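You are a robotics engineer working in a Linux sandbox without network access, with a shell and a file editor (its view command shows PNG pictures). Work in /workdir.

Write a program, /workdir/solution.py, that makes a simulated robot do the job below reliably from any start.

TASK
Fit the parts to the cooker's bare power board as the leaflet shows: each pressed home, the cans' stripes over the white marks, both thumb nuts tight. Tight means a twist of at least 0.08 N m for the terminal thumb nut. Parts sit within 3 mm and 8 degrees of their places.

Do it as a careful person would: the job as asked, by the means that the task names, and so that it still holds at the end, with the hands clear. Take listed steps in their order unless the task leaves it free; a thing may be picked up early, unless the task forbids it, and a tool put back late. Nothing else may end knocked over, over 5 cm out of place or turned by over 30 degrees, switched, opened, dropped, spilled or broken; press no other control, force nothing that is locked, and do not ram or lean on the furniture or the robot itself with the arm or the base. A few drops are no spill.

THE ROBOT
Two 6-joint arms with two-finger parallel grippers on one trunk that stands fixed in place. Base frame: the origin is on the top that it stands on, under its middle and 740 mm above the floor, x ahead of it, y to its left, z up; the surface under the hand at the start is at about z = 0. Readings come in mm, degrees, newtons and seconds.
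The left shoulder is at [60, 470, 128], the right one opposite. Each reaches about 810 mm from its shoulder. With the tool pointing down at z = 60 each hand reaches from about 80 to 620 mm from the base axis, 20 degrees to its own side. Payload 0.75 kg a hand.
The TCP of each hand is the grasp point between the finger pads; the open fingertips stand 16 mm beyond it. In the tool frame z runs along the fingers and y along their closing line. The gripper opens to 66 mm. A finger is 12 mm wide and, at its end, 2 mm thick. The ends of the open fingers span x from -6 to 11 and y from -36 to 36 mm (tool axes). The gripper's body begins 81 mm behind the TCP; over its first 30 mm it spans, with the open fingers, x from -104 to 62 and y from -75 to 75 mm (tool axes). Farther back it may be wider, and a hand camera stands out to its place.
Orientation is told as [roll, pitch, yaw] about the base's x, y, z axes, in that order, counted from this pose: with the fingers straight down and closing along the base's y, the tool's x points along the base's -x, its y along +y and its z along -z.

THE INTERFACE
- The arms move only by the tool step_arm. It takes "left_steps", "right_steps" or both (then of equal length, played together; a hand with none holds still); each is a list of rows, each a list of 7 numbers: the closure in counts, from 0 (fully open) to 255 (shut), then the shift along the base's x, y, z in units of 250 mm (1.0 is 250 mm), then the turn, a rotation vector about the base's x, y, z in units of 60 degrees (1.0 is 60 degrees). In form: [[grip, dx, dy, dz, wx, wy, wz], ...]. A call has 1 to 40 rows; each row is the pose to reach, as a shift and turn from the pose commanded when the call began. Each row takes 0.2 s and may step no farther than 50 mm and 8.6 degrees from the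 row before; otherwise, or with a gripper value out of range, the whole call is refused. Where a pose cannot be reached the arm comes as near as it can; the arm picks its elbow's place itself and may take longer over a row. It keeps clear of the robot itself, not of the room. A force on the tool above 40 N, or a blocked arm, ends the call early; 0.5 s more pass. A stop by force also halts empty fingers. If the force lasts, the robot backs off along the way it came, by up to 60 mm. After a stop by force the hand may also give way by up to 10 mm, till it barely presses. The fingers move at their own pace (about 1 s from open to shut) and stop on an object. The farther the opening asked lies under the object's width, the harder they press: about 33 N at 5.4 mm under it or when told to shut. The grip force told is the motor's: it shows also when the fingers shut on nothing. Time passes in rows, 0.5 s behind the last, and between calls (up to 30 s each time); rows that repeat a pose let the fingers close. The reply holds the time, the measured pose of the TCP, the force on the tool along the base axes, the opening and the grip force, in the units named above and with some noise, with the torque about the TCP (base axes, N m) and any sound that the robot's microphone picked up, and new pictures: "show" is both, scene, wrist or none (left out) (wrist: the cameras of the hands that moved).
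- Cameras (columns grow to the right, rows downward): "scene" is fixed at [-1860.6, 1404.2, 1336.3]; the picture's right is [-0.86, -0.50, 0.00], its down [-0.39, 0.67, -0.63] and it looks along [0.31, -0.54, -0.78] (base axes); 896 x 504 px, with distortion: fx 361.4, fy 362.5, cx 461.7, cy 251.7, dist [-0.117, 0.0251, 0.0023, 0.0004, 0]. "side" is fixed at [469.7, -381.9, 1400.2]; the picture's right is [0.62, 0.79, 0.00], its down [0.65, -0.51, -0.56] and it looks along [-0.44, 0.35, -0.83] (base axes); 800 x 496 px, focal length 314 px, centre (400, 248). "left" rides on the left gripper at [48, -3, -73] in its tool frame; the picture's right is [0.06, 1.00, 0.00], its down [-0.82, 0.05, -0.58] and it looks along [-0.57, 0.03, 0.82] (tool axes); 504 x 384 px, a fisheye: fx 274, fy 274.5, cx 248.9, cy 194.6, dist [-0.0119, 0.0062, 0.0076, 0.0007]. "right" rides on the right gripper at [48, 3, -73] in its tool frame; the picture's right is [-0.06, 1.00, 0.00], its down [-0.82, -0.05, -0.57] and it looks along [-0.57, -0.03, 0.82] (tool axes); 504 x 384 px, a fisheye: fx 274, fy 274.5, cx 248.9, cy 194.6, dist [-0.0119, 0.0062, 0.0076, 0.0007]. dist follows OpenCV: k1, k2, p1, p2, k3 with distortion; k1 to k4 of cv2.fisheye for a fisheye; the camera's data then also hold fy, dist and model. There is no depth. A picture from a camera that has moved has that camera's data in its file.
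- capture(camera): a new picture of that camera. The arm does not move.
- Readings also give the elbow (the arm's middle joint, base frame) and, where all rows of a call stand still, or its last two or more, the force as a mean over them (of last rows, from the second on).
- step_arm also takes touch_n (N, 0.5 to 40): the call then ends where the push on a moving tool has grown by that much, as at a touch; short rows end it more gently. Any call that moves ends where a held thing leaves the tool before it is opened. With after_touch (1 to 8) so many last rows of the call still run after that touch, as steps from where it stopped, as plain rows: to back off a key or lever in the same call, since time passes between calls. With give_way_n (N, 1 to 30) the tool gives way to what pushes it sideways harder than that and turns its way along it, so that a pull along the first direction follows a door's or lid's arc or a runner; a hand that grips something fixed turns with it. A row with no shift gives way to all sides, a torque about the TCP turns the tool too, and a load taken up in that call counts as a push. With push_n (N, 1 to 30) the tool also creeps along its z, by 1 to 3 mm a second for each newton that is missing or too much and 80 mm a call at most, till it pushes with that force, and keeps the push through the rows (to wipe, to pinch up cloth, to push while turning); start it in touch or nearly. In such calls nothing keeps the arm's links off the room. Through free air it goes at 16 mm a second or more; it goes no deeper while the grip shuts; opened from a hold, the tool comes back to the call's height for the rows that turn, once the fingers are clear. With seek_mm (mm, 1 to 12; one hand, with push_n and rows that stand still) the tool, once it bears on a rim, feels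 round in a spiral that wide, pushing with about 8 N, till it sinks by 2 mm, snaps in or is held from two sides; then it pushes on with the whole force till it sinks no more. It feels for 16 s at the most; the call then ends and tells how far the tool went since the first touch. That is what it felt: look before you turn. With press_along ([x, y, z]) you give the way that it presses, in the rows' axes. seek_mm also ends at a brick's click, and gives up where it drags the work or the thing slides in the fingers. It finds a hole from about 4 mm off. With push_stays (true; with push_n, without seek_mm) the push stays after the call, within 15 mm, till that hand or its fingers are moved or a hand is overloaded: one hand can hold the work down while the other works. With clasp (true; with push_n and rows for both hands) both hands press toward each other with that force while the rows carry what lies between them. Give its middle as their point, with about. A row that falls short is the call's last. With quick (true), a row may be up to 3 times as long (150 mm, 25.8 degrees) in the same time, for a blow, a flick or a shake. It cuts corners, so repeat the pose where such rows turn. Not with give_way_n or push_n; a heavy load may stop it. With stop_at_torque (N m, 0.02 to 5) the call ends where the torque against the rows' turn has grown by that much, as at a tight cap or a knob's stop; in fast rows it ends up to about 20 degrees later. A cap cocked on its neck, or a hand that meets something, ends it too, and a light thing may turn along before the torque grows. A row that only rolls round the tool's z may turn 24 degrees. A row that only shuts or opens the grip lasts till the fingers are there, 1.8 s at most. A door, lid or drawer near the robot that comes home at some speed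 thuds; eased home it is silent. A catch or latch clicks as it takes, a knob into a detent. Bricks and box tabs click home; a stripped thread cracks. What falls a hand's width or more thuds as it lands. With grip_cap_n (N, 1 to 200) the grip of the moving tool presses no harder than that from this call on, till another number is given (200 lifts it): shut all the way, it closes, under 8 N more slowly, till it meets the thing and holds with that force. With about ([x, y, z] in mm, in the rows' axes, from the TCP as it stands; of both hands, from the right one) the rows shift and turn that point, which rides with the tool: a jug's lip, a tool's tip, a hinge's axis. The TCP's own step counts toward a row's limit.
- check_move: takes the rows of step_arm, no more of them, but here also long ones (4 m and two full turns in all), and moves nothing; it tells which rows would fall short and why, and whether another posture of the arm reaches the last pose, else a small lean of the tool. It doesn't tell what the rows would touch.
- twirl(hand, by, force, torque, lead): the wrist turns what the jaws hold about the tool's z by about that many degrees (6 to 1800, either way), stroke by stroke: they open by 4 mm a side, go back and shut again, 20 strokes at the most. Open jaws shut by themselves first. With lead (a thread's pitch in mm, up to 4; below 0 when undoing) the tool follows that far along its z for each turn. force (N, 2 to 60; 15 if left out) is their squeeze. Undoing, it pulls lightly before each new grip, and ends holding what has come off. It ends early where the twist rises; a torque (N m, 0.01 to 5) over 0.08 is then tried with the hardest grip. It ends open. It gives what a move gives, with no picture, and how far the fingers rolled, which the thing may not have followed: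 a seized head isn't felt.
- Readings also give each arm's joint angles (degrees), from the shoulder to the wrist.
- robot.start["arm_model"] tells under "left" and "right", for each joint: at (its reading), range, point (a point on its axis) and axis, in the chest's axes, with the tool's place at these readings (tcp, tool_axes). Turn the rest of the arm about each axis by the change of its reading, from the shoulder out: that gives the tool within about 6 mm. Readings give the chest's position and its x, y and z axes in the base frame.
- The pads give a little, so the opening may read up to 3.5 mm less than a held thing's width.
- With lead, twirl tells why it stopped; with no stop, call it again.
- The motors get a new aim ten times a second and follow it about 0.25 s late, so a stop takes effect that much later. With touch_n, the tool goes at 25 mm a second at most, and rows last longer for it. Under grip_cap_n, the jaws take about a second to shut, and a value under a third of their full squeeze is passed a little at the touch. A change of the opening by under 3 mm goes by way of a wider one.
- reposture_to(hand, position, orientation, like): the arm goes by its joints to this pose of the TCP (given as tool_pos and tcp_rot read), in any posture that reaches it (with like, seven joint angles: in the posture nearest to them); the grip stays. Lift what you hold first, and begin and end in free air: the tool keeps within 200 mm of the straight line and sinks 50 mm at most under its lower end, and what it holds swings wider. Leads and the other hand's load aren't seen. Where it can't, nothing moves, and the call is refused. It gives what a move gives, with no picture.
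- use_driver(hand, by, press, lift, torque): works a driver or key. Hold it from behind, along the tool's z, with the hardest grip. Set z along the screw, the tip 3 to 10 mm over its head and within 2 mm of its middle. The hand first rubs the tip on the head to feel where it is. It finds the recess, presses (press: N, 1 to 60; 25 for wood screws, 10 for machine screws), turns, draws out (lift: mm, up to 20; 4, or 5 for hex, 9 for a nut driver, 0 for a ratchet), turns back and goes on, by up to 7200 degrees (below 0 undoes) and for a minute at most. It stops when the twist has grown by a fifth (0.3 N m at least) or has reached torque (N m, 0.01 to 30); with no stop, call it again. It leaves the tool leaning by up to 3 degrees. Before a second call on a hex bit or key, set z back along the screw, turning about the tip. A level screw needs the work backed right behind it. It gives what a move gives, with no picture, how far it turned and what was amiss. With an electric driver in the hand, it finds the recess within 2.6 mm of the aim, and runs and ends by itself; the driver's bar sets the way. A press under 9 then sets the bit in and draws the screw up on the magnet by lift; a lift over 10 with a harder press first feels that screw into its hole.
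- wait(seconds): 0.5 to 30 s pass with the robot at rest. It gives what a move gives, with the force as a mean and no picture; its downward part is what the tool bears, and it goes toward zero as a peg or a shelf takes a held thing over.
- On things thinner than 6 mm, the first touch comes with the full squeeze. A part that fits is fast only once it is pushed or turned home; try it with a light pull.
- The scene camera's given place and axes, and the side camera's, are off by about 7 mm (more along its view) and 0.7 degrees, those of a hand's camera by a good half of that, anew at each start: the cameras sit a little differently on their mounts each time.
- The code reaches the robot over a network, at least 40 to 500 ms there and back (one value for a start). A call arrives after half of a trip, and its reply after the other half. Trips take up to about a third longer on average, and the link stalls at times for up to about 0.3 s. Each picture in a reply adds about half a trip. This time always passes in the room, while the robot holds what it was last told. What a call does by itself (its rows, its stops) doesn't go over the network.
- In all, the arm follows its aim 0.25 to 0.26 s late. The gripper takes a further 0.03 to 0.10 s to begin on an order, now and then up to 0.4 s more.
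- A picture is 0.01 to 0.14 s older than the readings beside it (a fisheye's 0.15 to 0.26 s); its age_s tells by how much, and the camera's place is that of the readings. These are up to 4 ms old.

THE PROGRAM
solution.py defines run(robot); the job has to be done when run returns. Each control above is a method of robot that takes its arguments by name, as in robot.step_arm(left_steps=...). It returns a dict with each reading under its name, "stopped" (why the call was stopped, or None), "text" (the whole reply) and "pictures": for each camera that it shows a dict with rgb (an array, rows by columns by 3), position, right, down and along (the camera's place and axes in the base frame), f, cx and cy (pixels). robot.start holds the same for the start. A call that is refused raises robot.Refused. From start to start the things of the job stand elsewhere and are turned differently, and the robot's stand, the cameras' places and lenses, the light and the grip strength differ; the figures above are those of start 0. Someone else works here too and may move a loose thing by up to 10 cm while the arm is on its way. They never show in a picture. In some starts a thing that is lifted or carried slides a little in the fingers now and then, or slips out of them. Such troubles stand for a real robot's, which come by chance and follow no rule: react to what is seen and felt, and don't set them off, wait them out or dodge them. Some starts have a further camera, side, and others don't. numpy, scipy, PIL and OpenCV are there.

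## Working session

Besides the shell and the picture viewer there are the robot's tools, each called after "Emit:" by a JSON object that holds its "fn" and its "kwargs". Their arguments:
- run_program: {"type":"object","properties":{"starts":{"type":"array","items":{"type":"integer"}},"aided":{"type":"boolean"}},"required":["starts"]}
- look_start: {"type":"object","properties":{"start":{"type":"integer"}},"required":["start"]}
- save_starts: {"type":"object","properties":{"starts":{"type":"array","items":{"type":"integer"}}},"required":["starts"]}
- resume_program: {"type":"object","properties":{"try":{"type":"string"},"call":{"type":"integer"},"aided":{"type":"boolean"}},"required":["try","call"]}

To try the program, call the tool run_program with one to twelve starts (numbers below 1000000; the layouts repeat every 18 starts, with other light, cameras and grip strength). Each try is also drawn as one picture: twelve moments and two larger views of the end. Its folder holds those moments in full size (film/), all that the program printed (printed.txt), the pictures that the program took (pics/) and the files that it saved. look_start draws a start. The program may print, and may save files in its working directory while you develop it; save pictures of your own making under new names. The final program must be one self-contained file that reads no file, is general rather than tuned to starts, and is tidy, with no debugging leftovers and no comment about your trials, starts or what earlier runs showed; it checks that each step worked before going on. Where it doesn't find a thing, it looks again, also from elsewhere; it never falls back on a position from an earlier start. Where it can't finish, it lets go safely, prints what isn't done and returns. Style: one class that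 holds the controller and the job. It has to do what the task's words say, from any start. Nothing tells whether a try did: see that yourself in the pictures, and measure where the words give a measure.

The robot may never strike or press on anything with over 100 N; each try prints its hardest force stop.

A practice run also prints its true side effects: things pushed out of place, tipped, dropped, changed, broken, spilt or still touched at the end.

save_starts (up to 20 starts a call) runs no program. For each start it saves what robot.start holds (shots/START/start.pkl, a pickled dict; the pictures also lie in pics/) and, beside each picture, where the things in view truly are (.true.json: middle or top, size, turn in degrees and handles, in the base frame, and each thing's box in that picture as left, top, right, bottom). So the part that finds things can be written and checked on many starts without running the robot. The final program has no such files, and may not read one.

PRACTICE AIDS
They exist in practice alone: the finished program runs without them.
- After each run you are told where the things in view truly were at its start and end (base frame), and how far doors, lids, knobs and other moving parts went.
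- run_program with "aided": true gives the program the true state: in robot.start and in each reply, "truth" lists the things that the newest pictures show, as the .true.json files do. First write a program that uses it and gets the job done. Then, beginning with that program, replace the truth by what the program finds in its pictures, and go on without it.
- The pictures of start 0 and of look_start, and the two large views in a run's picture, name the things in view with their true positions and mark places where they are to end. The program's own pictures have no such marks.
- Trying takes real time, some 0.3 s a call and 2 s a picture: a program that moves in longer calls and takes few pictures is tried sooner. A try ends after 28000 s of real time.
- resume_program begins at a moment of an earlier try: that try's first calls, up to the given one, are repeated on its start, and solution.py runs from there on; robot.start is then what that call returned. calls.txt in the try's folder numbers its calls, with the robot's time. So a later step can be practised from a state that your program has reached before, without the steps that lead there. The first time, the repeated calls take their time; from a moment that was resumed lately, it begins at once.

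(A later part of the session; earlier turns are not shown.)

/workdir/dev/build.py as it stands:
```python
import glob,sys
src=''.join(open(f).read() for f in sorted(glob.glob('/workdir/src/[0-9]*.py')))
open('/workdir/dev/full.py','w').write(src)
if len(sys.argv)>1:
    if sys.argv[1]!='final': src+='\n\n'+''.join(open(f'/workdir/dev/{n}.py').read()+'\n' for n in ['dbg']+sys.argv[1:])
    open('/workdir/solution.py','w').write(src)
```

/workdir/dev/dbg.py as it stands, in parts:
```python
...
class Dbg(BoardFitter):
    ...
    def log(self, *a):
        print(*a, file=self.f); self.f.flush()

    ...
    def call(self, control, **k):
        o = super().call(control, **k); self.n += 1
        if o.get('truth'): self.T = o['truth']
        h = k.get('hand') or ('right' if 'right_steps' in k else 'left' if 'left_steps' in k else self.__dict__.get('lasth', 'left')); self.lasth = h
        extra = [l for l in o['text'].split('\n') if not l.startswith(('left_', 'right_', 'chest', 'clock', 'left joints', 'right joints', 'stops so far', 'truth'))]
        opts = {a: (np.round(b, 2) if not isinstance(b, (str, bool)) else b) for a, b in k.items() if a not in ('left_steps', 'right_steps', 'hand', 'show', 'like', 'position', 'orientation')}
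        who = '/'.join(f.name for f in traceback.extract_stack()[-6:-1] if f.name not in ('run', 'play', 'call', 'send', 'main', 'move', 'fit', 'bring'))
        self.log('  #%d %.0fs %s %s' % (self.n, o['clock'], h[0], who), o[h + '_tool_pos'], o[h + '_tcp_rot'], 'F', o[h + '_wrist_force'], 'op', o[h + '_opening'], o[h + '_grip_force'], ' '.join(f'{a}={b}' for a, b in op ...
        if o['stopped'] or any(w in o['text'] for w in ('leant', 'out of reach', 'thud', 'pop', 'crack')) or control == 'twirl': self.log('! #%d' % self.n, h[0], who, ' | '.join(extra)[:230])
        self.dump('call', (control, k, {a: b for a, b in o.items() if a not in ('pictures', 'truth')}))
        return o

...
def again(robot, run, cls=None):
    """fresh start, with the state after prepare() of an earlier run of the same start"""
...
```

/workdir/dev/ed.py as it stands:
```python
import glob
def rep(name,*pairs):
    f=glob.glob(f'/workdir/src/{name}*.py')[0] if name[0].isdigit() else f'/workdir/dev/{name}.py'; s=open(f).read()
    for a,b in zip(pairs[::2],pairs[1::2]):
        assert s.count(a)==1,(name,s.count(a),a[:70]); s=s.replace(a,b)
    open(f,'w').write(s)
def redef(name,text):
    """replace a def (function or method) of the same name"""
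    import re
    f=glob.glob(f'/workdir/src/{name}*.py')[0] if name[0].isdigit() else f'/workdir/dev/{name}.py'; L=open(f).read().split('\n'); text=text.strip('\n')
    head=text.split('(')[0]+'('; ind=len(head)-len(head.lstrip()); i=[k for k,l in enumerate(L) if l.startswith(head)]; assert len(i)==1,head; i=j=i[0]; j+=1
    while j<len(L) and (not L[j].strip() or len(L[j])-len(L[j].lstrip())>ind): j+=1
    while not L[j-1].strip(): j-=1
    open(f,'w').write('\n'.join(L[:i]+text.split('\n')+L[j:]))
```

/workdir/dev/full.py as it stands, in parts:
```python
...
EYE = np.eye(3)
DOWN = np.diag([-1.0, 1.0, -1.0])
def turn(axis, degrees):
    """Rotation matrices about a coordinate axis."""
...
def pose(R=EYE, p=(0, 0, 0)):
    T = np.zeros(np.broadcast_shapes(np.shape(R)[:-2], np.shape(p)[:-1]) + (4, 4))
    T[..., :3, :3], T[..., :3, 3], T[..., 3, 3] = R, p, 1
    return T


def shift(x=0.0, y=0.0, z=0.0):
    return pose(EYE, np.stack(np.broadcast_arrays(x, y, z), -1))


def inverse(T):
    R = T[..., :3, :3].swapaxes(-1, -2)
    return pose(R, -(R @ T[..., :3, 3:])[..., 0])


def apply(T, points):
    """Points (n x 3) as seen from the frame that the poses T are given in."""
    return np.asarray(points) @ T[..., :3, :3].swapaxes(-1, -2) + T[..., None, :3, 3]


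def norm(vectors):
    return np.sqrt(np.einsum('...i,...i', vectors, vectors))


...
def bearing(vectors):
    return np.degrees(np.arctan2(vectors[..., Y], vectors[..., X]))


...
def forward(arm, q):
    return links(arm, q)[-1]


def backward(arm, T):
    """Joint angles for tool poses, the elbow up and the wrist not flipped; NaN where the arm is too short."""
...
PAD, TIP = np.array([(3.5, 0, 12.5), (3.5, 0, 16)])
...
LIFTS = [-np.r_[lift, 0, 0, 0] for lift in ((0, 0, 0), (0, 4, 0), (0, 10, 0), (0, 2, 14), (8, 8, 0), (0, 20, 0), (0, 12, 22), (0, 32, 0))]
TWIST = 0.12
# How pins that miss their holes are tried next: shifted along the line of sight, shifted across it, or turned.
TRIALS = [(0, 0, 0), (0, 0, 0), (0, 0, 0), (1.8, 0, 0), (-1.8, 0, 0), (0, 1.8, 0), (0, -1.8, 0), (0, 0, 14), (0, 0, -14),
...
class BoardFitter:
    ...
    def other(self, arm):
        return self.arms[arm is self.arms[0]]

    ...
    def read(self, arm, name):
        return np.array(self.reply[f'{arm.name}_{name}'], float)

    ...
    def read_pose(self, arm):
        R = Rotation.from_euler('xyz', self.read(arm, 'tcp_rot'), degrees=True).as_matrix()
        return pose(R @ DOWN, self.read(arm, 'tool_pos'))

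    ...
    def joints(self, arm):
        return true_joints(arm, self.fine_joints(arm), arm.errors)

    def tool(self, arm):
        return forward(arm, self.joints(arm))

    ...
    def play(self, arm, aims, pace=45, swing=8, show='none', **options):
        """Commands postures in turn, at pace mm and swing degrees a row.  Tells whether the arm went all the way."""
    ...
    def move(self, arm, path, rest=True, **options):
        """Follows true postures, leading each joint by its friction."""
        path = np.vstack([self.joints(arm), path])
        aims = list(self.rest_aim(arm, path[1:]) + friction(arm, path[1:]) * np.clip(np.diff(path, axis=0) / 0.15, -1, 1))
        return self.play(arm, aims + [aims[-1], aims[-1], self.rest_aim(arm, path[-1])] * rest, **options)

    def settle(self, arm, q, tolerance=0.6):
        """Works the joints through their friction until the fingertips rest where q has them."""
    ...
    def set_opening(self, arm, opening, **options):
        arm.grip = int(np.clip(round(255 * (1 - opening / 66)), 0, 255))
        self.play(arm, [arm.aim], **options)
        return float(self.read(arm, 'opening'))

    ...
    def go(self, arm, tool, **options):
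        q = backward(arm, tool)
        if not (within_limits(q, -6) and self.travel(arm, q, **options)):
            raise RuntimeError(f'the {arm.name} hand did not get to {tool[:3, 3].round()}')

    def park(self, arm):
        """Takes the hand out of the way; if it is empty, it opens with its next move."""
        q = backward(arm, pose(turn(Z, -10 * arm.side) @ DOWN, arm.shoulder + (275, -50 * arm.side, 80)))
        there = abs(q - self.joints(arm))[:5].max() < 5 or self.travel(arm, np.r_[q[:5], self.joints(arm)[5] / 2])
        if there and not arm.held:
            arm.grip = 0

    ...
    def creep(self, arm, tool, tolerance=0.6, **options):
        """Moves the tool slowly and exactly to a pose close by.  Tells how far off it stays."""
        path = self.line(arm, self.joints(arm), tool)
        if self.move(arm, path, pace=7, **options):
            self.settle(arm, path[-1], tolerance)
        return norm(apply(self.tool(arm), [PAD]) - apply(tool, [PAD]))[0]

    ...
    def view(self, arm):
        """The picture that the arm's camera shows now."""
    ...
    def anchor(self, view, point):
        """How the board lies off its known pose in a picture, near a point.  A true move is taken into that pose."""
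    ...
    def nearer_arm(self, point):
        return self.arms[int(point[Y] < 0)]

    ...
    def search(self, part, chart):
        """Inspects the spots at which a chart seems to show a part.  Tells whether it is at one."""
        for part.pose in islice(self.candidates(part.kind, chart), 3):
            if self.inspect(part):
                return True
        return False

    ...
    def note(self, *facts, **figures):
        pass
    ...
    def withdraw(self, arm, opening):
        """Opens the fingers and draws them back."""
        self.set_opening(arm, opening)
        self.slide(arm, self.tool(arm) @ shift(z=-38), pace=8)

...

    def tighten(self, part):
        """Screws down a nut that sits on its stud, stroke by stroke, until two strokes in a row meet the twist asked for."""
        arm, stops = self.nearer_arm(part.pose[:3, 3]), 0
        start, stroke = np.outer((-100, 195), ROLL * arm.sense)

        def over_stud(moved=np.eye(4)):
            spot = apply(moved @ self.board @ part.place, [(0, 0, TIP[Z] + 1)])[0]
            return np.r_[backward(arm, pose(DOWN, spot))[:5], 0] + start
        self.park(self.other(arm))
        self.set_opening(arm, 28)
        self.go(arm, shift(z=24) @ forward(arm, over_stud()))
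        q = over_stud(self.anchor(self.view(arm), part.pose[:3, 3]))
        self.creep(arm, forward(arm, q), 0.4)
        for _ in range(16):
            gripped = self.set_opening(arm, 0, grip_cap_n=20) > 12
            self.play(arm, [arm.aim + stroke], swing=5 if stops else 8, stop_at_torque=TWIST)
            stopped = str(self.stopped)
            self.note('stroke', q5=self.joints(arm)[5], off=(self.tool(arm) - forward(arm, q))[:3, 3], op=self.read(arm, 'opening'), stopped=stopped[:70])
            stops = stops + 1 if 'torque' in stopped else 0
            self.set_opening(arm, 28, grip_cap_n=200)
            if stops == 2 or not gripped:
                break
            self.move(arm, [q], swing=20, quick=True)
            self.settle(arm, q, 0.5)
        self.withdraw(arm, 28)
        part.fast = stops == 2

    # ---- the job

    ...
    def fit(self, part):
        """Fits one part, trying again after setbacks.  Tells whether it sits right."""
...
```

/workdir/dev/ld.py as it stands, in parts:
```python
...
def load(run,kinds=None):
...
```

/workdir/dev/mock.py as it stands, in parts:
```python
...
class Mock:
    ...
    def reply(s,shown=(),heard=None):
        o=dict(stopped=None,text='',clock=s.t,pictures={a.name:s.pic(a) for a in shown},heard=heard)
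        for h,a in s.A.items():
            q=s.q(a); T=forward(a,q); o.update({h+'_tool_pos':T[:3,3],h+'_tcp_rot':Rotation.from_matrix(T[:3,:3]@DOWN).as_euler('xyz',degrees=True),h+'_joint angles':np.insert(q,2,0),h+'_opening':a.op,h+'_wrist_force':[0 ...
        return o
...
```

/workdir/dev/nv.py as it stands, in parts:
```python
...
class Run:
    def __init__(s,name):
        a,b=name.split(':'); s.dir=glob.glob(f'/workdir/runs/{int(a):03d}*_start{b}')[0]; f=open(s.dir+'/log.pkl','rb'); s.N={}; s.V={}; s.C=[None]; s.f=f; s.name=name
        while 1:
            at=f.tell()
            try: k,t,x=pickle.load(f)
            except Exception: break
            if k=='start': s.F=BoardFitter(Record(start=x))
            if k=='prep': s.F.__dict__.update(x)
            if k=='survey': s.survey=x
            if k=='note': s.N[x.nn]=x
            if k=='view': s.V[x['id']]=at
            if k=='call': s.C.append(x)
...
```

```bash
cd /workdir/dev; cat > snd.py <<'E'
import sys,glob,re
for f in sorted(glob.glob('/workdir/runs/%03d_start*/log.txt'%int(sys.argv[1]))):
    out=[];tot=0
    for l in open(f):
        if '====' in l: out.append(' '+l.split('==== ')[1].split('  ')[0].replace(' ','')[:5]+':')
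        m=re.search(r'heard: ([a-z, ]+)',l)
        if m and l.startswith('  #'):
            out.append(''.join(w.strip()[0].upper() for w in m[1].split(','))); tot+=m[1].count('snap')-m[1].count('pop')
    print(f.split('start')[1].split('/')[0],tot,''.join(out))
E
python3 snd.py 29; python3 snd.py 28; grep -h "stroke" ../runs/029_start9[01]/log.txt | grep -v "^  #" | cut -c1-170; grep -h "^! .*torque" ../runs/029_start90/log.txt | cut -c1-300;  grep -h "^  #.*stop_at_torque.*stopped" ../runs/029_start9[0-3]/log.txt | cut -c1-330
```

```text
100 16  recti:S trans:S heats:S clip:SPS clip:SPS nut: nut: varis:S fuse:S trans:S buzze:S bluec:S bluec:S brown:S yello:S blueb:S black:S choke:S
102 16  recti:S trans:S heats:S clip:SPS clip:SPS nut: nut: varis:S fuse:S trans:S buzze:S bluec:S bluec:S brown:S yello:S blueb:S black:S choke:S
90 16  recti:S trans:S heats:SPS clip:SPS clip:SPSPS nut: nut: varis:S fuse:S trans:S buzze:S bluec:S bluec:S brown:S yello:S blueb:S black:S choke:S
91 16  recti:S trans:S heats:SPS clip:SPS clip:SPS nut: nut: varis:S fuse:S trans:S buzze:S bluec:S bluec:S brown:S yello:S blueb:S black:S choke:S
92 16  recti:S trans:S heats:S clip:SPS clip:SPS nut: nut: varis:S fuse:S trans:S buzze:S bluec:S bluec:S brown:S yello:S blueb:S black:S choke:S
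93 16  recti:S trans:S heats:S clip:SPS clip:SPS nut: nut: varis:S fuse:S trans:S buzze:S bluec:S bluec:S brown:S yello:S blueb:S black:S choke:S
94 16  recti:S trans:S heats:S clip:SPSPSPS clip:S nut: nut: varis:S fuse:S trans:S buzze:S bluec:S bluec:S brown:S yello:S blueb:S black:S choke:S
95 16  recti:S trans:S heats:S clip:SPSPS clip:SPS nut: nut: varis:S fuse:S trans:S buzze:TS bluec:S bluec:S brown:S yello:S blueb:S black:S choke:S
96 16  recti:S trans:S heats:S clip:S clip:SPS nut: nut: varis:S fuse:S trans:S buzze:SPS bluec:S bluec:S brown:S yello:S blueb:S black:S choke:S
97 16  recti:S trans:S heats:SPS clip:SPS clip:SPS nut: nut: varis:S fuse:S trans:S buzze:S bluec:S bluec:S brown:S yello:S blueb:S black:S choke:S
98 16  recti:S trans:S heats:S clip:S clip:SPS nut: nut: varis:S fuse:S trans:S buzze:S bluec:S bluec:S brown:S yello:S blueb:S black:S choke:S
99 16  recti:S trans:S heats:S clip:SPS clip:S nut: nut: varis:S fuse:S trans:S buzze:S bluec:S bluec:S brown:S yello:S blueb:S black:S choke:S
81 0 
82 0 
83 16  recti:S trans:S heats:S clip:SPS clip:SPS nut: nut: varis:S fuse:S trans:S buzze:S bluec:S bluec:S brown:S yello:S blueb:S black:S choke:S
84 0 
85 16  recti:S trans:S heats:S clip:SPS clip:SPS nut: nut: varis:S fuse:S trans:S buzze:S bluec:S bluec:S brown:S yello:S blueb:S black:S choke:S
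86 16  recti:S trans:S heats:S clip:SPS clip:SPS nut: nut: varis:S fuse:S trans:S buzze:S bluec:S bluec:S brown:S yello:S blueb:S black:S choke:S
87 16  recti:S trans:S heats:S clip:SPS clip:S nut: nut: varis:S fuse:S trans:S buzze:S bluec:S bluec:S brown:S yello:S blueb:S black:S choke:S
88 16  recti:S trans:S heats:S clip:SPS clip:SPS nut: nut: varis:S fuse:S trans:S buzze:S bluec:S bluec:S brown:S yello:S blueb:S black:S choke:S
89 16  recti:S trans:S heats:SPS clip:S clip:SPS nut: nut: varis:S fuse:S trans:S buzze:S bluec:S bluec:S brown:S yello:S blueb:S black:S choke:S
n189 #381 stroke  q5=-36.01 off=[1.8 -9.7 -0.5] op=10.0 stopped=stopped in row 10 (right hand): the torque grew by the amount asked; t
n190 #389 stroke  q5=94.89 off=[0.8 -0.5 0.7] op=14.1 stopped=None
n191 #398 stroke  q5=-53.84 off=[3.7 -6.4 -0.8] op=12.8 stopped=stopped in row 7 (right hand): the torque grew by the amount asked; th
n192 #405 stroke  q5=94.40 off=[1.5 -0.7 0.5] op=14.1 stopped=None
n193 #412 stroke  q5=94.23 off=[1.4 -0.9 0.0] op=13.9 stopped=None
n194 #422 stroke  q5=72.70 off=[0.3 -0.3 -0.0] op=13.9 stopped=stopped in row 23 (right hand): the torque grew by the amount asked; t
n195 #429 stroke  q5=94.48 off=[0.9 -0.6 0.1] op=14.2 stopped=None
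n196 #436 stroke  q5=94.18 off=[1.4 -0.8 -0.1] op=14.2 stopped=None
n197 #444 stroke  q5=94.40 off=[1.5 -0.9 0.3] op=14.2 stopped=None
n198 #452 stroke  q5=94.70 off=[0.6 -0.5 0.3] op=14.1 stopped=None
n199 #461 stroke  q5=94.61 off=[0.7 -0.4 0.1] op=14.1 stopped=None
n200 #470 stroke  q5=94.50 off=[0.7 -0.6 0.6] op=14.8 stopped=None
n201 #478 stroke  q5=-49.60 off=[3.2 -7.2 -0.7] op=12.2 stopped=stopped in row 8 (right hand): the torque grew by the amount asked; th
n202 #485 stroke  q5=94.41 off=[0.4 -0.5 0.3] op=13.9 stopped=None
n203 #493 stroke  q5=-48.54 off=[0.0 0.8 0.6] op=14.2 stopped=stopped in row 8 (right hand): the torque grew by the amount asked; th
n204 #500 stroke  q5=-45.04 off=[2.1 -6.0 -0.1] op=13.0 stopped=stopped in row 12 (right hand): the torque grew by the amount asked; t
n229 #541 stroke  q5=94.39 off=[-0.1 -0.2 0.2] op=14.8 stopped=None
n230 #547 stroke  q5=94.19 off=[-0.2 -0.1 0.3] op=14.1 stopped=None
n231 #554 stroke  q5=94.08 off=[-0.0 -0.1 0.4] op=14.1 stopped=None
n232 #561 stroke  q5=94.62 off=[-0.1 -0.2 0.2] op=14.1 stopped=None
n233 #569 stroke  q5=94.75 off=[-0.3 0.0 -0.0] op=14.1 stopped=None
n234 #575 stroke  q5=94.81 off=[-0.4 0.1 0.3] op=14.1 stopped=None
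n235 #582 stroke  q5=94.99 off=[-0.8 0.2 -0.0] op=14.1 stopped=None
n236 #591 stroke  q5=94.68 off=[-0.6 0.2 -0.0] op=14.2 stopped=None
n237 #601 stroke  q5=94.60 off=[-0.2 -0.1 -0.6] op=14.8 stopped=None
n238 #609 stroke  q5=94.51 off=[-0.5 0.0 -0.3] op=15.1 stopped=None
n239 #618 stroke  q5=94.48 off=[-0.0 -0.2 -0.8] op=14.1 stopped=None
n240 #627 stroke  q5=24.91 off=[-0.1 -0.5 -0.1] op=14.1 stopped=stopped in row 17 (right hand): the torque grew by the amount asked; t
n241 #635 stroke  q5=-2.83 off=[-1.0 -3.4 0.4] op=14.2 stopped=stopped in row 21 (right hand): the torque grew by the amount asked; t
n193 #376 stroke  q5=94.78 off=[0.9 -0.6 -0.5] op=14.1 stopped=None
n194 #383 stroke  q5=94.29 off=[0.9 -0.7 -0.0] op=14.2 stopped=None
n195 #390 stroke  q5=94.46 off=[1.1 -0.8 0.4] op=14.2 stopped=None
n196 #396 stroke  q5=94.36 off=[0.8 -0.6 0.2] op=14.1 stopped=None
n197 #404 stroke  q5=94.60 off=[0.6 -0.7 -0.3] op=14.1 stopped=None
n198 #411 stroke  q5=94.96 off=[0.7 -0.6 -0.2] op=14.1 stopped=None
n199 #419 stroke  q5=94.42 off=[0.5 -0.6 -0.2] op=14.1 stopped=None
n200 #427 stroke  q5=94.88 off=[0.7 -0.7 0.7] op=14.1 stopped=None
n201 #435 stroke  q5=94.79 off=[0.8 -0.6 -0.2] op=14.1 stopped=None
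n202 #442 stroke  q5=94.58 off=[1.0 -0.9 -0.1] op=14.2 stopped=None
n203 #450 stroke  q5=94.75 off=[0.4 -0.8 0.4] op=14.1 stopped=None
n204 #460 stroke  q5=78.57 off=[-0.4 -0.7 -0.0] op=14.4 stopped=stopped in row 23 (right hand): the torque grew by the amount asked; t
n205 #469 stroke  q5=72.75 off=[-5.8 -0.0 -0.5] op=12.9 stopped=stopped in row 36 (right hand): the torque grew by the amount asked; t
n230 #511 stroke  q5=94.56 off=[0.1 -0.3 -0.3] op=14.1 stopped=None
n231 #517 stroke  q5=94.46 off=[0.2 -0.1 0.0] op=14.1 stopped=None
n232 #523 stroke  q5=94.39 off=[0.1 -0.2 0.1] op=14.1 stopped=None
n233 #529 stroke  q5=94.38 off=[0.0 -0.2 0.1] op=14.1 stopped=None
n234 #536 stroke  q5=94.37 off=[-0.0 -0.2 -0.5] op=14.1 stopped=None
n235 #546 stroke  q5=94.60 off=[-0.4 0.1 0.8] op=14.1 stopped=None
n236 #553 stroke  q5=94.36 off=[0.2 -0.2 -0.0] op=14.8 stopped=None
n237 #560 stroke  q5=94.47 off=[0.0 -0.2 -0.6] op=14.8 stopped=None
n238 #570 stroke  q5=94.48 off=[0.2 -0.2 0.2] op=14.1 stopped=None
n239 #578 stroke  q5=94.55 off=[-0.1 -0.3 -0.6] op=14.1 stopped=None
n240 #588 stroke  q5=94.37 off=[0.2 -0.2 0.2] op=14.1 stopped=None
n241 #599 stroke  q5=22.37 off=[0.1 -0.2 0.4] op=14.1 stopped=stopped in row 17 (right hand): the torque grew by the amount asked; t
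n242 #607 stroke  q5=-59.74 off=[0.5 -0.5 -0.0] op=14.2 stopped=stopped in row 10 (right hand): the torque grew by the amount asked; t
! #379 r attempt/advance/tighten head pan, tilt: [14.9, 61.9] | stopped in row 10 (right hand): the torque grew by the amount asked; the commanded pose is now the measured one
! #396 r attempt/advance/tighten head pan, tilt: [14.9, 61.9] | stopped in row 7 (right hand): the torque grew by the amount asked; the commanded pose is now the measured one
! #420 r attempt/advance/tighten head pan, tilt: [14.9, 61.9] | stopped in row 23 (right hand): the torque grew by the amount asked; the commanded pose is now the measured one
! #476 r attempt/advance/tighten head pan, tilt: [14.9, 61.9] | stopped in row 8 (right hand): the torque grew by the amount asked; the commanded pose is now the measured one
! #491 r attempt/advance/tighten head pan, tilt: [14.9, 61.9] | stopped in row 8 (right hand): the torque grew by the amount asked; the commanded pose is now the measured one
! #498 r attempt/advance/tighten head pan, tilt: [14.9, 61.9] | stopped in row 12 (right hand): the torque grew by the amount asked; the commanded pose is now the measured one
! #625 r attempt/advance/tighten head pan, tilt: [14.9, 61.9] | stopped in row 17 (right hand): the torque grew by the amount asked; the commanded pose is now the measured one
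! #633 r attempt/advance/tighten head pan, tilt: [14.9, 61.9] | stopped in row 21 (right hand): the torque grew by the amount asked; the commanded pose is now the measured one
  #379 978s r attempt/advance/tighten [272.6, -110.8, 70.8] [0.0, 1.8, 95.5] F [1.2, 3.4, 3.4] op 11.1 23.5 stop_at_torque=0.12 head pan, tilt: [14.9, 61.9] | stopped in row 10 (right hand): the torque grew by the amount asked; the commanded pose is now the measured one
  #396 1014s r attempt/advance/tighten [274.4, -108.1, 70.3] [0.0, 1.2, 113.5] F [2.9, 3.4, 2.6] op 12.8 17.8 stop_at_torque=0.12 head pan, tilt: [14.9, 61.9] | stopped in row 7 (right hand): the torque grew by the amount asked; the commanded pose is now the measured one
  #420 1072s r attempt/advance/tighten [270.8, -102.1, 71.2] [0.1, -0.6, -12.9] F [-1.9, -3.4, 0.2] op 14.1 18.8 stop_at_torque=0.12 head pan, tilt: [14.9, 61.9] | stopped in row 23 (right hand): the torque grew by the amount asked; the commanded pose is now the measured one
  #476 1195s r attempt/advance/tighten [273.9, -108.9, 70.5] [0.0, 1.4, 109.3] F [2.9, 3.2, 3.1] op 12.2 22.8 stop_at_torque=0.12 head pan, tilt: [14.9, 61.9] | stopped in row 8 (right hand): the torque grew by the amount asked; the commanded pose is now the measured one
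  #491 1227s r attempt/advance/tighten [270.6, -101.0, 71.8] [-0.5, -0.1, 108.4] F [1.2, 4.0, 2.2] op 14.2 18.3 stop_at_torque=0.12 head pan, tilt: [14.9, 61.9] | stopped in row 8 (right hand): the torque grew by the amount asked; the commanded pose is now the measured one
  #498 1240s r attempt/advance/tighten [272.8, -107.8, 71.0] [-0.1, 1.1, 104.6] F [0.4, 2.9, 3.2] op 13.0 23.2 stop_at_torque=0.12 head pan, tilt: [14.9, 61.9] | stopped in row 12 (right hand): the torque grew by the amount asked; the commanded pose is now the measured one
  #625 1544s r attempt/advance/tighten [218.9, -102.5, 71.8] [-0.1, -0.2, 41.1] F [-0.8, -0.6, 0.7] op 14.2 16.4 stop_at_torque=0.12 head pan, tilt: [14.9, 61.9] | stopped in row 17 (right hand): the torque grew by the amount asked; the commanded pose is now the measured one
  #633 1562s r attempt/advance/tighten [218.1, -105.4, 72.2] [-0.2, 0.6, 69.0] F [-1.2, -1.7, 2.3] op 14.2 18.9 stop_at_torque=0.12 head pan, tilt: [14.9, 61.9] | stopped in row 21 (right hand): the torque grew by the amount asked; the commanded pose is now the measured one
  #458 1246s r attempt/advance/tighten [217.4, -48.1, 72.5] [1.2, -0.4, -8.4] F [2.3, 3.5, 2.3] op 14.4 17.1 stop_at_torque=0.12 stopped in row 23 (right hand): the torque grew by the amount asked; the commanded pose is now the measured one
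  #467 1273s r attempt/advance/tighten [212.0, -47.4, 72.1] [0.9, 0.3, -2.7] F [1.2, 2.9, 2.4] op 12.9 16.8 stop_at_torque=0.12 stopped in row 36 (right hand): the torque grew by the amount asked; the commanded pose is now the measured one
  #597 1593s r attempt/advance/tighten [165.6, -47.6, 73.2] [0.5, -1.2, 53.9] F [-1.6, -3.8, 0.8] op 14.2 16.3 stop_at_torque=0.12 stopped in row 17 (right hand): the torque grew by the amount asked; the commanded pose is now the measured one
  #605 1609s r attempt/advance/tighten [165.9, -47.8, 73.0] [-1.1, -0.6, 136.0] F [0.1, -0.3, -0.7] op 14.2 17.2 stop_at_torque=0.12 stopped in row 10 (right hand): the torque grew by the amount asked; the commanded pose is now the measured one
  #448 1055s r attempt/advance/tighten [265.6, -48.7, 71.5] [0.2, -0.5, 26.9] F [0.6, 2.7, 4.0] op 14.4 15.7 stop_at_torque=0.12 stopped in row 20 (right hand): the torque grew by the amount asked; the commanded pose is now the measured one
  #455 1068s r attempt/advance/tighten [268.6, -47.7, 72.1] [-1.0, -0.9, 88.9] F [1.4, 4.4, 2.2] op 14.4 15.8 stop_at_torque=0.12 stopped in row 18 (right hand): the torque grew by the amount asked; the commanded pose is now the measured one
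  #580 1337s r attempt/advance/tighten [216.0, -47.2, 71.7] [0.2, -1.4, 38.8] F [-2.7, -5.3, 0.0] op 14.1 15.8 stop_at_torque=0.12 stopped in row 18 (right hand): the torque grew by the amount asked; the commanded pose is now the measured one
  #587 1347s r attempt/advance/tighten [215.4, -46.9, 71.3] [-1.3, 0.5, 162.5] F [-2.6, -6.0, 0.6] op 14.8 17.5 stop_at_torque=0.12 stopped in row 3 (right hand): the torque grew by the amount asked; the commanded pose is now the measured one
  #369 996s r attempt/advance/tighten [215.7, -46.7, 75.5] [0.3, -1.6, 75.9] F [1.3, 4.3, 4.3] op 14.5 16.9 stop_at_torque=0.12 stopped in row 13 (right hand): the torque grew by the amount asked; the commanded pose is now the measured one
  #383 1033s r attempt/advance/tighten [214.1, -48.9, 75.3] [0.6, -0.7, 59.7] F [0.3, 0.2, 5.7] op 14.2 16.6 stop_at_torque=0.12 stopped in row 16 (right hand): the torque grew by the amount asked; the commanded pose is now the measured one
  #390 1049s r attempt/advance/tighten [215.7, -46.8, 76.3] [0.3, -1.5, 74.5] F [1.3, 1.1, 1.0] op 14.5 17.0 stop_at_torque=0.12 stopped in row 21 (right hand): the torque grew by the amount asked; the commanded pose is now the measured one
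  #510 1332s r attempt/advance/tighten [162.6, -46.2, 75.7] [-0.4, -1.6, 103.0] F [-1.1, -5.1, 0.4] op 14.2 16.4 stop_at_torque=0.12 stopped in row 10 (right hand): the torque grew by the amount asked; the commanded pose is now the measured one
  #517 1343s r attempt/advance/tighten [163.5, -46.3, 76.0] [-1.3, -0.9, 144.5] F [-1.5, -6.6, -0.1] op 14.4 15.2 stop_at_torque=0.12 stopped in row 8 (right hand): the torque grew by the amount asked; the commanded pose is now the measured one
```

```bash
cd /workdir/dev; cat > nut.py <<'E'
from nv import *
for d in sorted(glob.glob('/workdir/runs/%03d_start*'%int(sys.argv[1]))):
    f=open(d+'/log.pkl','rb'); C=[]
    while 1:
        try: k,t,x=pickle.load(f)
        except Exception: break
        if k=='call' and t=='nut': C.append(x)
        if k=='note' and x.what=='==== nut': C.append(None)
        if t=='fuse': break
    out=[];tot=0
    for i,c in enumerate(C+[None]):
        if c is None:
            if out: print(d.split('start')[1],'total %4.0f'%tot,' '.join(out))
            out=[];tot=0; continue
        if 'stop_at_torque' in c[1]:
            h='right' if 'right_steps' in c[1] else 'left'; a,b=C[i-1][2],c[2]
            dq=abs(b[h+'_joint angles'][6]-a[h+'_joint angles'][6]); tot+=dq; w=norm(np.subtract(a[h+'_tool_pos'],b[h+'_tool_pos']))
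            tz=100*b[h+'_ft_torque'][2]
            out.append(('[%.0f° t%.0f w%.0f]'%(dq,tz,w)) if b['stopped'] else '%.0f'%tz+('w%.0f'%w)*int(w>2)+'~'*int(dq<180))
E
timeout 500 python3 nut.py 29;  timeout 500 python3 nut.py 28
```

```text
100 total 2529 8~ 6~ 9~ 4~ 6~ -2~ 6~ 2~ 8~ 1~ 3~ 1~ 2~ 7~ 9~ 6~ 8~ 6~ 7~ 4~ 8~ 5~ 8~ 8~ [146° t-4 w1] [51° t-17 w6]
100 total 2438 1~ -1~ 1~ 0~ 3~ 0~ 6~ 0~ 1~ 1~ -3~ 6~ 1~ 4~ 4~ 5~ -3~ 6~ 2~ -1~ 2~ 5~ 18~ 11~ [50° t-25 w7] [53° t-12 w6]
102 total 2431 3~ 2~ 7~ 2~ 12~ 5~ 3w2~ -1~ 5~ -1~ 1~ 5~ 7~ 4~ 6~ 9~ 7~ 7~ 10~ 8~ -1~ 3~ 2~ 16~ [35° t-3 w0] [62° t-18 w3]
102 total 2334 3~ -2~ 5~ 2~ 7~ 5~ 9~ 5~ -2~ 2~ 4~ 5~ 2~ 1~ 8~ -2~ 11~ 5~ 11~ 5~ 9~ 2~ [143° t-1 w1] [53° t-14 w6]
90 total 2386 [64° t9 w9] 1~ -2~ [46° t-7 w7] 5~ 6~ 0~ 8~ [173° t-8 w1] 12~ 3~ 13~ 10~ 3w3~ 3~ 4~ 3~ 0~ -1~ 1~ 2~ [51° t-8 w7] 9~ 11~ [52° t-11 w1] [55° t-14 w6]
90 total 2361 -1~ 1~ -4~ 1~ 9~ 6~ -1~ 0~ 3~ -1~ 4~ -2~ 2~ 2~ -1~ -5~ 2~ 2~ 5~ -4~ -2~ 1~ [125° t-3 w0] [98° t-6 w3]
91 total 2492 2~ 4~ 7~ 0~ 10~ 7~ 9~ -1~ 4~ 8~ -1~ 3~ 8~ 7~ 7~ 2~ 3~ 3~ 2~ 1~ 4~ 3~ [178° t4 w0] [173° t-12 w6]
91 total 2301 7~ 5~ 3~ 6~ 8~ 7~ 10~ 7~ 4~ 9~ 9~ 4~ 4~ 6~ 6~ 5~ 8~ 5~ -2~ 3~ 5~ 2~ [122° t-4 w0] [40° t1 w1]
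92 total 2356 2~ 6~ 8~ 4~ 2~ 7~ 3~ 9~ 8~ 6~ 5~ 4~ 3~ 7~ 11~ 5~ 0~ 2~ 1~ 4~ 1~ 1~ [139° t-11 w3] [77° t4 w1]
92 total 2281 6~ 8~ 4~ 2~ 1~ 7~ -1~ 4~ 5~ 9~ 6~ 9~ 8~ 3~ 8~ 10~ 6~ 6~ 6~ 9~ 7~ 5~ [134° t-2 w0] [10° t3 w0]
93 total 2631 4~ 6~ 0~ 9~ 5~ 0~ 4~ 0~ -1~ 0~ -1~ 4~ 7~ 3~ 2~ 7~ 7~ 1~ 0~ 2~ 1~ 3~ [93° t0 w1] 14w5~ 13w3~ [109° t-14 w3] [94° t-4 w1]
93 total 2241 7~ 7~ 10~ 7~ 4~ 6~ 5~ 10~ 8~ 4~ 9~ 9~ 1~ 7~ 4~ 3~ 9~ 5~ 9~ 11~ 8~ 9~ [72° t-1 w1] [31° t3 w1]
94 total 2265 -1~ 8~ 5w2~ 2~ 6~ 0~ 3~ 2~ 6~ 8~ 1~ 3~ 6~ 6~ 1~ 9~ [4° t1 w0] 7~ 5~ 9~ 10~ 8~ 8~ [120° t-8 w1] [3° t-13 w0]
94 total 2266 4~ 1~ 4~ 4~ 8~ 6~ 0w2~ 7~ 7~ 5~ 5~ -2~ 3~ 8~ 2~ 8~ 2~ 3~ 7~ 5~ 6~ 7~ [109° t-4 w1] [15° t-10 w0]
95 total 3260 [59° t-3 w8] 2w9~ 15w3~ 7w2~ 8~ 6w8~ 17w3~ [85° t1 w3] 8w3~ 4~ 5w5~ 9~ 5w5~ 9~ 9w9~ 16w3~ 5w4~ 2~ 1w4~ 6~ 5w4~ 6~ 8~ 3~ 2~ 2~ 9w8~ 14w3~ 6w4~ 3~ [174° t-1 w11] [113° t-9 w5] [103° t-12 w6]
95 total  825 6~ 3~ 8~ 6~ [78° t-4 w10] 1~ 0~ [89° t-8 w0] [75° t-5 w9]
96 total 2248 7~ 1~ 0~ 6~ -1~ 3~ 2~ 5~ 0~ 2~ 2~ 2~ 2~ 3~ 4~ 3~ 0~ 5~ 10~ 4~ 4~ 3~ [95° t-12 w0] [12° t-3 w1]
96 total 2215 4~ 4~ -1~ 4~ 3~ 2~ 3~ 1~ 1~ -2~ 4~ 1~ 4~ 2~ 3~ 3~ 7~ 8~ 7~ -3~ 13~ 7~ [31° t-11 w1] [43° t-7 w2]
97 total 2248 3~ 5~ 11w3~ 0~ 1~ 3~ 5~ 2~ 9~ 3~ 8~ 5~ 9~ 1~ 5~ 4~ 3~ 3~ 9~ 1~ -1~ 0~ [98° t-3 w0] [10° t-9 w1]
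97 total 2275 5~ 10~ 10~ 6~ 7~ 3~ 6~ 4~ 1~ 5~ 9~ 6~ 7~ 6~ 5~ 8~ 9~ 5~ 8~ 7~ 7~ 5~ [90° t-1 w0] [47° t-10 w6]
98 total 2442 -2~ 3~ 4w2~ -1~ 7~ 0~ 1~ 5~ 4~ 1~ 4~ 3~ 2~ 5~ 0~ 3~ 8~ 0~ 5~ 2~ 7~ 3~ 8~ 13~ [75° t-15 w6] [32° t1 w1]
98 total 2328 9~ 4~ 10~ 2~ 9~ 6~ 10~ 5~ 3~ 1~ 0~ 6~ 6~ 0~ 10~ 4~ 5~ 9~ 5~ 3~ 3~ 9~ [160° t1 w0] [27° t-3 w2]
99 total 2225 3~ 1~ 6~ 2~ 1~ 7~ 1~ 0~ 5~ 7~ 5~ -2~ 2~ 8~ 1~ 1~ 2~ 5~ 4~ 4~ -1~ 1~ [42° t-1 w1] [45° t-12 w6]
83 total 2451 3~ 3~ 6~ 0~ 0~ -2~ 1~ 8~ 8~ 2~ 0~ 3~ 7~ 8~ 8~ 4~ 5~ 4~ 6~ 4~ 4~ 7~ 19~ 28~ [54° t-20 w6] [64° t-12 w3]
83 total 2495 4~ 4~ 7~ 8~ 8~ -1~ 2~ 0~ -2~ 6~ 2~ 1~ 2~ -6~ 4~ 1~ 0~ 5~ 4~ 5~ 1~ 4~ 3~ 5~ [104° t-3 w2] [56° t3 w2]
85 total 2254 3w3~ 8~ 10~ 10~ 1w2~ 6~ 10~ 9~ 7~ 10~ 11~ 7~ 7~ 7~ 7~ 4~ 13~ 7~ 8~ 8~ 6~ 4~ [82° t-4 w2] [37° t-7 w1]
85 total 2349 11w2~ 7~ 3~ -1~ 6~ 1~ 4~ 3~ -1~ -3~ 1~ -2~ -2~ -1~ 9~ 0~ 9~ 8~ 4~ 3~ 12~ 4~ [151° t0 w1] [58° t-16 w6]
86 total 2252 5~ 10~ 7~ 8~ 6~ 5~ 7~ 9~ 3~ 10~ 1~ 8~ 0~ 9~ 9~ 7~ 5~ 4~ 2~ 5~ 2~ 0~ [57° t1 w1] [54° t-4 w6]
86 total 2308 -1~ -1~ 12~ 1~ 11~ 0~ -2~ -1~ 6~ -4~ 0~ 2~ 6~ 1~ -1~ -1~ 5~ -1~ 3~ 4~ -1~ -2~ [106° t-3 w0] [61° t-11 w6]
87 total 2598 4~ 2~ 2~ 11~ 6~ 6~ 0~ 4~ 5~ 6~ 5w13~ [10° t-5 w1] 1w3~ -1~ 0~ 4~ 0w2~ -1~ 6w2~ 4~ 2w2~ 0~ 4~ -1~ [89° t-7 w0] 5w5~ [3° t-25 w1]
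87 total 2207 6~ 4~ 5~ 4~ 11~ 3~ 4~ 0~ 7~ 8~ 9~ 6~ 2~ 2~ 11~ 8~ 2~ 6~ 3~ 3~ 6~ 4~ [35° t0 w1] [32° t3 w1]
88 total 2278 1w3~ 2~ 8~ 0~ -1~ 2~ 2w2~ 3~ -1~ 2~ 2~ -1~ -1~ 2~ 9~ 1~ 8~ 4~ 10~ 2~ 4~ 1~ [109° t-15 w1] [29° t-7 w1]
88 total 2220 7~ 3~ 2~ 5~ 4~ 1~ 9~ 6~ 5~ 3~ 3~ 3~ 2~ 3~ 4~ 5~ 3~ 6~ 5~ 2~ 4~ 7~ [40° t-9 w1] [40° t-3 w5]
89 total 2424 0~ 0~ 6~ 3~ -1w2~ 4~ -3~ 0~ 1~ 1~ 4~ 1~ -2~ -1~ 3~ 3~ -3~ 2~ 2~ 2~ 2~ -2~ [178° t5 w0] [106° t-3 w3]
89 total 2472 9~ 6~ 3~ 4~ 2~ -2~ 4~ 3~ 2~ 2~ 4~ 11~ 7~ 0~ 0~ 0~ 5~ 8~ 2~ 3~ 0~ -1~ 17~ 9w3~ [95° t-1 w2] [44° t4 w1]
```

```bash
cd /workdir/dev; ./S 29:95 nut 2 "" "hover|feel" | cut -c1-190; ./S 29:95 nut 1 "sits|inspect|anchor|nut" | cut -c1-190;  python3 - <<'E'
import glob,re
for f in sorted(glob.glob('/workdir/runs/02[89]_start*/log.txt')):
    tag=None; out=[]
    for l in open(f):
        if '====' in l: tag=l.split('==== ')[1].split('  ')[0]
        if tag=='nut':
            m=re.search(r'^n(\d+) .*sits d\[(\S+) (\S+) (\S+)\]',l)
            if m: out.append('n%s sits %s |'%(m[1],m[4]))
            m=re.search(r'misfit  beside=(\S+) above=(\S+)',l)
            if m and float(m[1])<3: out.append('above '+m[2])
    print(f.split('start')[1][:3],*out)
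E
```

```text
n237 ==== nut t=1316 real=2190
n238 again d[-0.1 0 -0.2] r[-1 1 0] sc=73 sh=0.77
n239 misfit beside=312.86 above=-34.58 turned=2.50
n240 chain L 1 (w16 t15 p[0 0 7]) picktilt 13
n241 pregrasp d[1.3 -0.8 0.4] r[0 0 0] sh=0.77 opening=30.00
n242 take off=[-0.7 -0.1 -0.9] opening=14.20
n244 chain L 0.9 (w16 t14 p[-1 0 8])
n245 anchor match=0.84 area=4304 way=[1.8 -0.3 -0.3] yaw=-0.01
n248 anchor match=0.84 area=4553 way=[1.3 -0.2 -0.5] yaw=-0.03
n251 nut short=0.12 off=[0.3 -0.7 7.9]
n252 chain L 1 (w16 t14 p[-1 0 8])
n253 anchor match=0.86 area=4445 way=[1 -0.8 -0.6] yaw=-0.07
n256 anchor match=0.84 area=4533 way=[1.3 0.1 -0.5] yaw=-0.06
n259 anchor match=0.83 area=4552 way=[1.2 -0.2 -0.5] yaw=-0.11
n262 nut short=2.43 off=[0.2 -0.3 5.6]
n263 anchor match=0.83 area=13653 way=[1.4 -0.5 0.1] yaw=0.03
n264 anchor match=0.84 area=14314 way=[0.7 -1.3 -0.1] yaw=0.09
n265 anchor match=0.74 area=3815 way=[0.9 0.1 1.7] yaw=-0.10
n266 inspect at[268 -50 67] up[0 0 1] sc=30 sh=0.69 lead=32.05
n267 misfit beside=0.26 above=4.88 turned=1.50
n268 anchor match=0.81 area=8565 way=[1 -0.9 0] yaw=0.05
n269 stroke q5=94.30 off=[-0.6 0.4 0.7] op=13.9 stopped=None
n270 stroke q5=93.99 off=[-0.1 0.1 0.7] op=13.9 stopped=None
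! r attempt/advance/tighten the torque grew by the amount asked
n271 stroke q5=-22.80 off=[-0.6 -10.2 -0.3] op=9.2 stopped=the torque grew by the amount asked; t
n272 stroke q5=94.57 off=[-0.4 0.5 0.8] op=14.2 stopped=None
! r attempt/advance/tighten the torque grew by the amount asked
n273 stroke q5=-11.22 off=[0.1 0.3 0.7] op=14.9 stopped=the torque grew by the amount asked; t
! r attempt/advance/tighten the torque grew by the amount asked
n274 stroke q5=-25.59 off=[0.1 -9.4 -0.3] op=9.6 stopped=the torque grew by the amount asked; t
n275 anchor match=0.81 area=3631 way=[1.4 0.7 -0.5] yaw=0.31
n276 anchor match=0.88 area=9643 way=[0.9 0.7 0.3] yaw=-0.00
n277 sits d[-0.3 0 2.8] r[0 -1 0] sc=13 sh=0.67 flipped=13.78
n278 ==== varistor t=1516 real=2500
n202 nut short=2.30 off=[0.2 1 5.7]
n206 inspect at[317 -50 66] up[0 0 1] sc=32 sh=0.70 lead=24.89
n228 inspect at[317 -49 62] up[0 0 1] sc=23 sh=0.64 lead=12.79
n236 sits d[-0.5 -1.1 1.9] r[0 1 -1] sc=-13 sh=0.55 flipped=-13.27
81/
82/
83/ above 4.72 n202 sits -0.5 | above 4.96 n240 sits -0.1 |
84/
85/ above 4.81 n204 sits 0.0 | above 4.74 n241 sits -0.3 |
86/ above 4.66 n198 sits -0.2 | above 4.97 n237 sits -0.1 |
87/ above 4.67 n182 sits -0.4 | above 4.93 n219 sits -0.0 |
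88/ above 4.76 n206 sits -0.2 | above 4.95 n243 sits -0.0 |
89/ above 4.72 n184 sits -0.5 | above 4.68 n222 sits -0.1 |
100 above 4.73 n196 sits -0.3 | above 4.85 n234 sits -0.1 |
102 above 4.54 n219 sits -0.4 | above 4.70 n256 sits 0.0 |
90/ above 4.63 n207 sits -0.6 | above 4.80 n244 sits -0.3 |
91/ above 4.62 n208 sits -0.3 | above 4.66 n245 sits -0.2 |
92/ above 4.71 n195 sits -0.4 | above 4.70 n232 sits -0.4 |
93/ above 4.58 n182 sits -0.3 | above 4.86 n219 sits -0.4 |
94/ above 4.74 n212 sits -0.0 | above 4.75 n252 sits 0.0 |
95/ above 4.38 above -0.18 n236 sits 1.9 | above 4.88 n277 sits 2.8 |
96/ above 4.58 n193 sits -0.3 | above 4.71 n233 sits -0.3 |
97/ above 4.74 n196 sits 0.0 | above 4.82 n236 sits -0.2 |
98/ above 4.77 n187 sits -0.3 | above 4.91 n224 sits -0.1 |
99/ above 4.73 n260 sits -0.4 |
```

```bash
cd /workdir/dev; cat e8.py | head -20; cat > e_.py <<'E'
from ed import *
redef('60','''    def tighten(self, part):
        """Screws down a nut that sits on its stud, stroke by stroke, until two strokes in a row meet the twist asked for."""
        arm, stops = self.nearer_arm(part.pose[:3, 3]), 0

        def about_stud(moved=np.eye(4)):
            spot = apply(moved @ self.board @ part.place, [EYE[Z]])[0]
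            yaws = bearing(spot - arm.shoulder) + np.linspace(84, -84, 12)
            return backward(arm, pose(turn(Z, yaws) @ DOWN, spot) @ shift(-NUT_X, 0, -TIP[Z]))
        self.park(self.other(arm))
        self.set_opening(arm, 28)
        self.go(arm, shift(z=24) @ forward(arm, about_stud()[0]))
        stroke = about_stud(self.anchor(self.view(arm), part.pose[:3, 3]))
        self.creep(arm, forward(arm, stroke[0]), 0.4)
        for _ in range(20):
            gripped = self.set_opening(arm, 0, grip_cap_n=20) > 12
            self.move(arm, stroke[1:], rest=False, swing=5.2 if stops else 8, stop_at_torque=TWIST)
            stopped = str(self.stopped)
            self.note('stroke', q5=self.joints(arm)[5], off=apply(inverse(self.tool(arm)) @ forward(arm, stroke[0]), [(NUT_X, 0, 12)])[0] - (0, 0, 12), op=self.read(arm, 'opening'), tz=self.read(arm, 'ft_torque')[Z], stopped=stopped[:50])
            stops = stops + 1 if 'torque' in stopped else 0
            self.set_opening(arm, 28, grip_cap_n=200)
            if stops == 2 or not gripped:
                break
            self.move(arm, stroke[:1], swing=20, quick=True)
            self.settle(arm, stroke[0], 0.5)
        self.stroke = stroke
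        self.withdraw(arm, 28)
        part.fast = stops == 2
''')
rep('50','TWIST = 0.12\n','TWIST, NUT_X = 0.12, 2.5\n')
E
python3 e_.py; cat > e8.py <<'E'
def run(robot):
    global NUT_X
    F = again(robot, 29)
    def nut(arm, part):
        F.play(arm, [arm.aim] * 4, show='wrist')
        ts = [t for t in F.reply.get('truth') or () if 'nut' in t['name'] and norm(np.array(t['centre']) - (F.board @ part.place)[:3, 3]) < 20]
        return ts and (ts[0]['yaw'], ts[0]['centre'][2])
    for i, NUT_X in ((6, 2.5), (5, 0 if F.number in (91, 97) else 2.5)):
        part = F.parts[i]; F.fit(part); arm = F.nearer_arm(part.pose[:3, 3]); F.tag = ''
        F.park(F.other(arm)); F.set_opening(arm, 28)
        spot = apply(forward(arm, F.stroke[0]), [(NUT_X, 0, 16)])[0]
        Q = backward(arm, pose(turn(Z, bearing(spot - arm.shoulder) + np.arange(60, -60, -4)) @ DOWN, spot) @ shift(-3, 0, -16))
        F.go(arm, shift(z=24) @ forward(arm, Q[0])); F.creep(arm, forward(arm, Q[0]), 0.4)
        F.log('PROBE open', nut(arm, part), F.read(arm, 'ft_torque')[2]); F.set_opening(arm, 0)
        for q in Q[:13]:
            F.move(arm, [q], rest=False); t = nut(arm, part)
            F.log('PROBE roll %.1f' % F.joints(arm)[5], t, 'tz %.2f' % -(F.read(arm, 'ft_torque') @ F.read_pose(arm)[:3, 2]), F.read(arm, 'opening'), F.read(arm, 'grip_force'), apply(inverse(F.tool(arm)), [spot])[0], F.sounds)
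        F.withdraw(arm, 28); F.park(arm)
E
python3 build.py e8
```

```text
def run(robot):
    F = again(robot, 26); s = F.number
    for i in {73: (2, 13), 74: (2, 11, 12), 75: (10,), 76: (9,), 77: (10,), 78: (13,), 79: (11,), 80: (10, 11)}[s]:
        if s in (77, 79):
            old = list(TRIALS); TRIALS[:3] = [(0, 0, 19 if s == 77 else 27), (0, 0, -17 if s == 77 else -25), (0, 0, 14 if s == 77 else 20)]
            sr = F.sits_right
            def once(part):
                TRIALS[:] = old; F.sits_right = sr; ok = sr(part); F.log('! first verdict', ok); part.misses = 0; part.pressed = True; return False
            F.sits_right = once
        F.fit(F.parts[i])
    for a in F.arms: F.finish(a)
```

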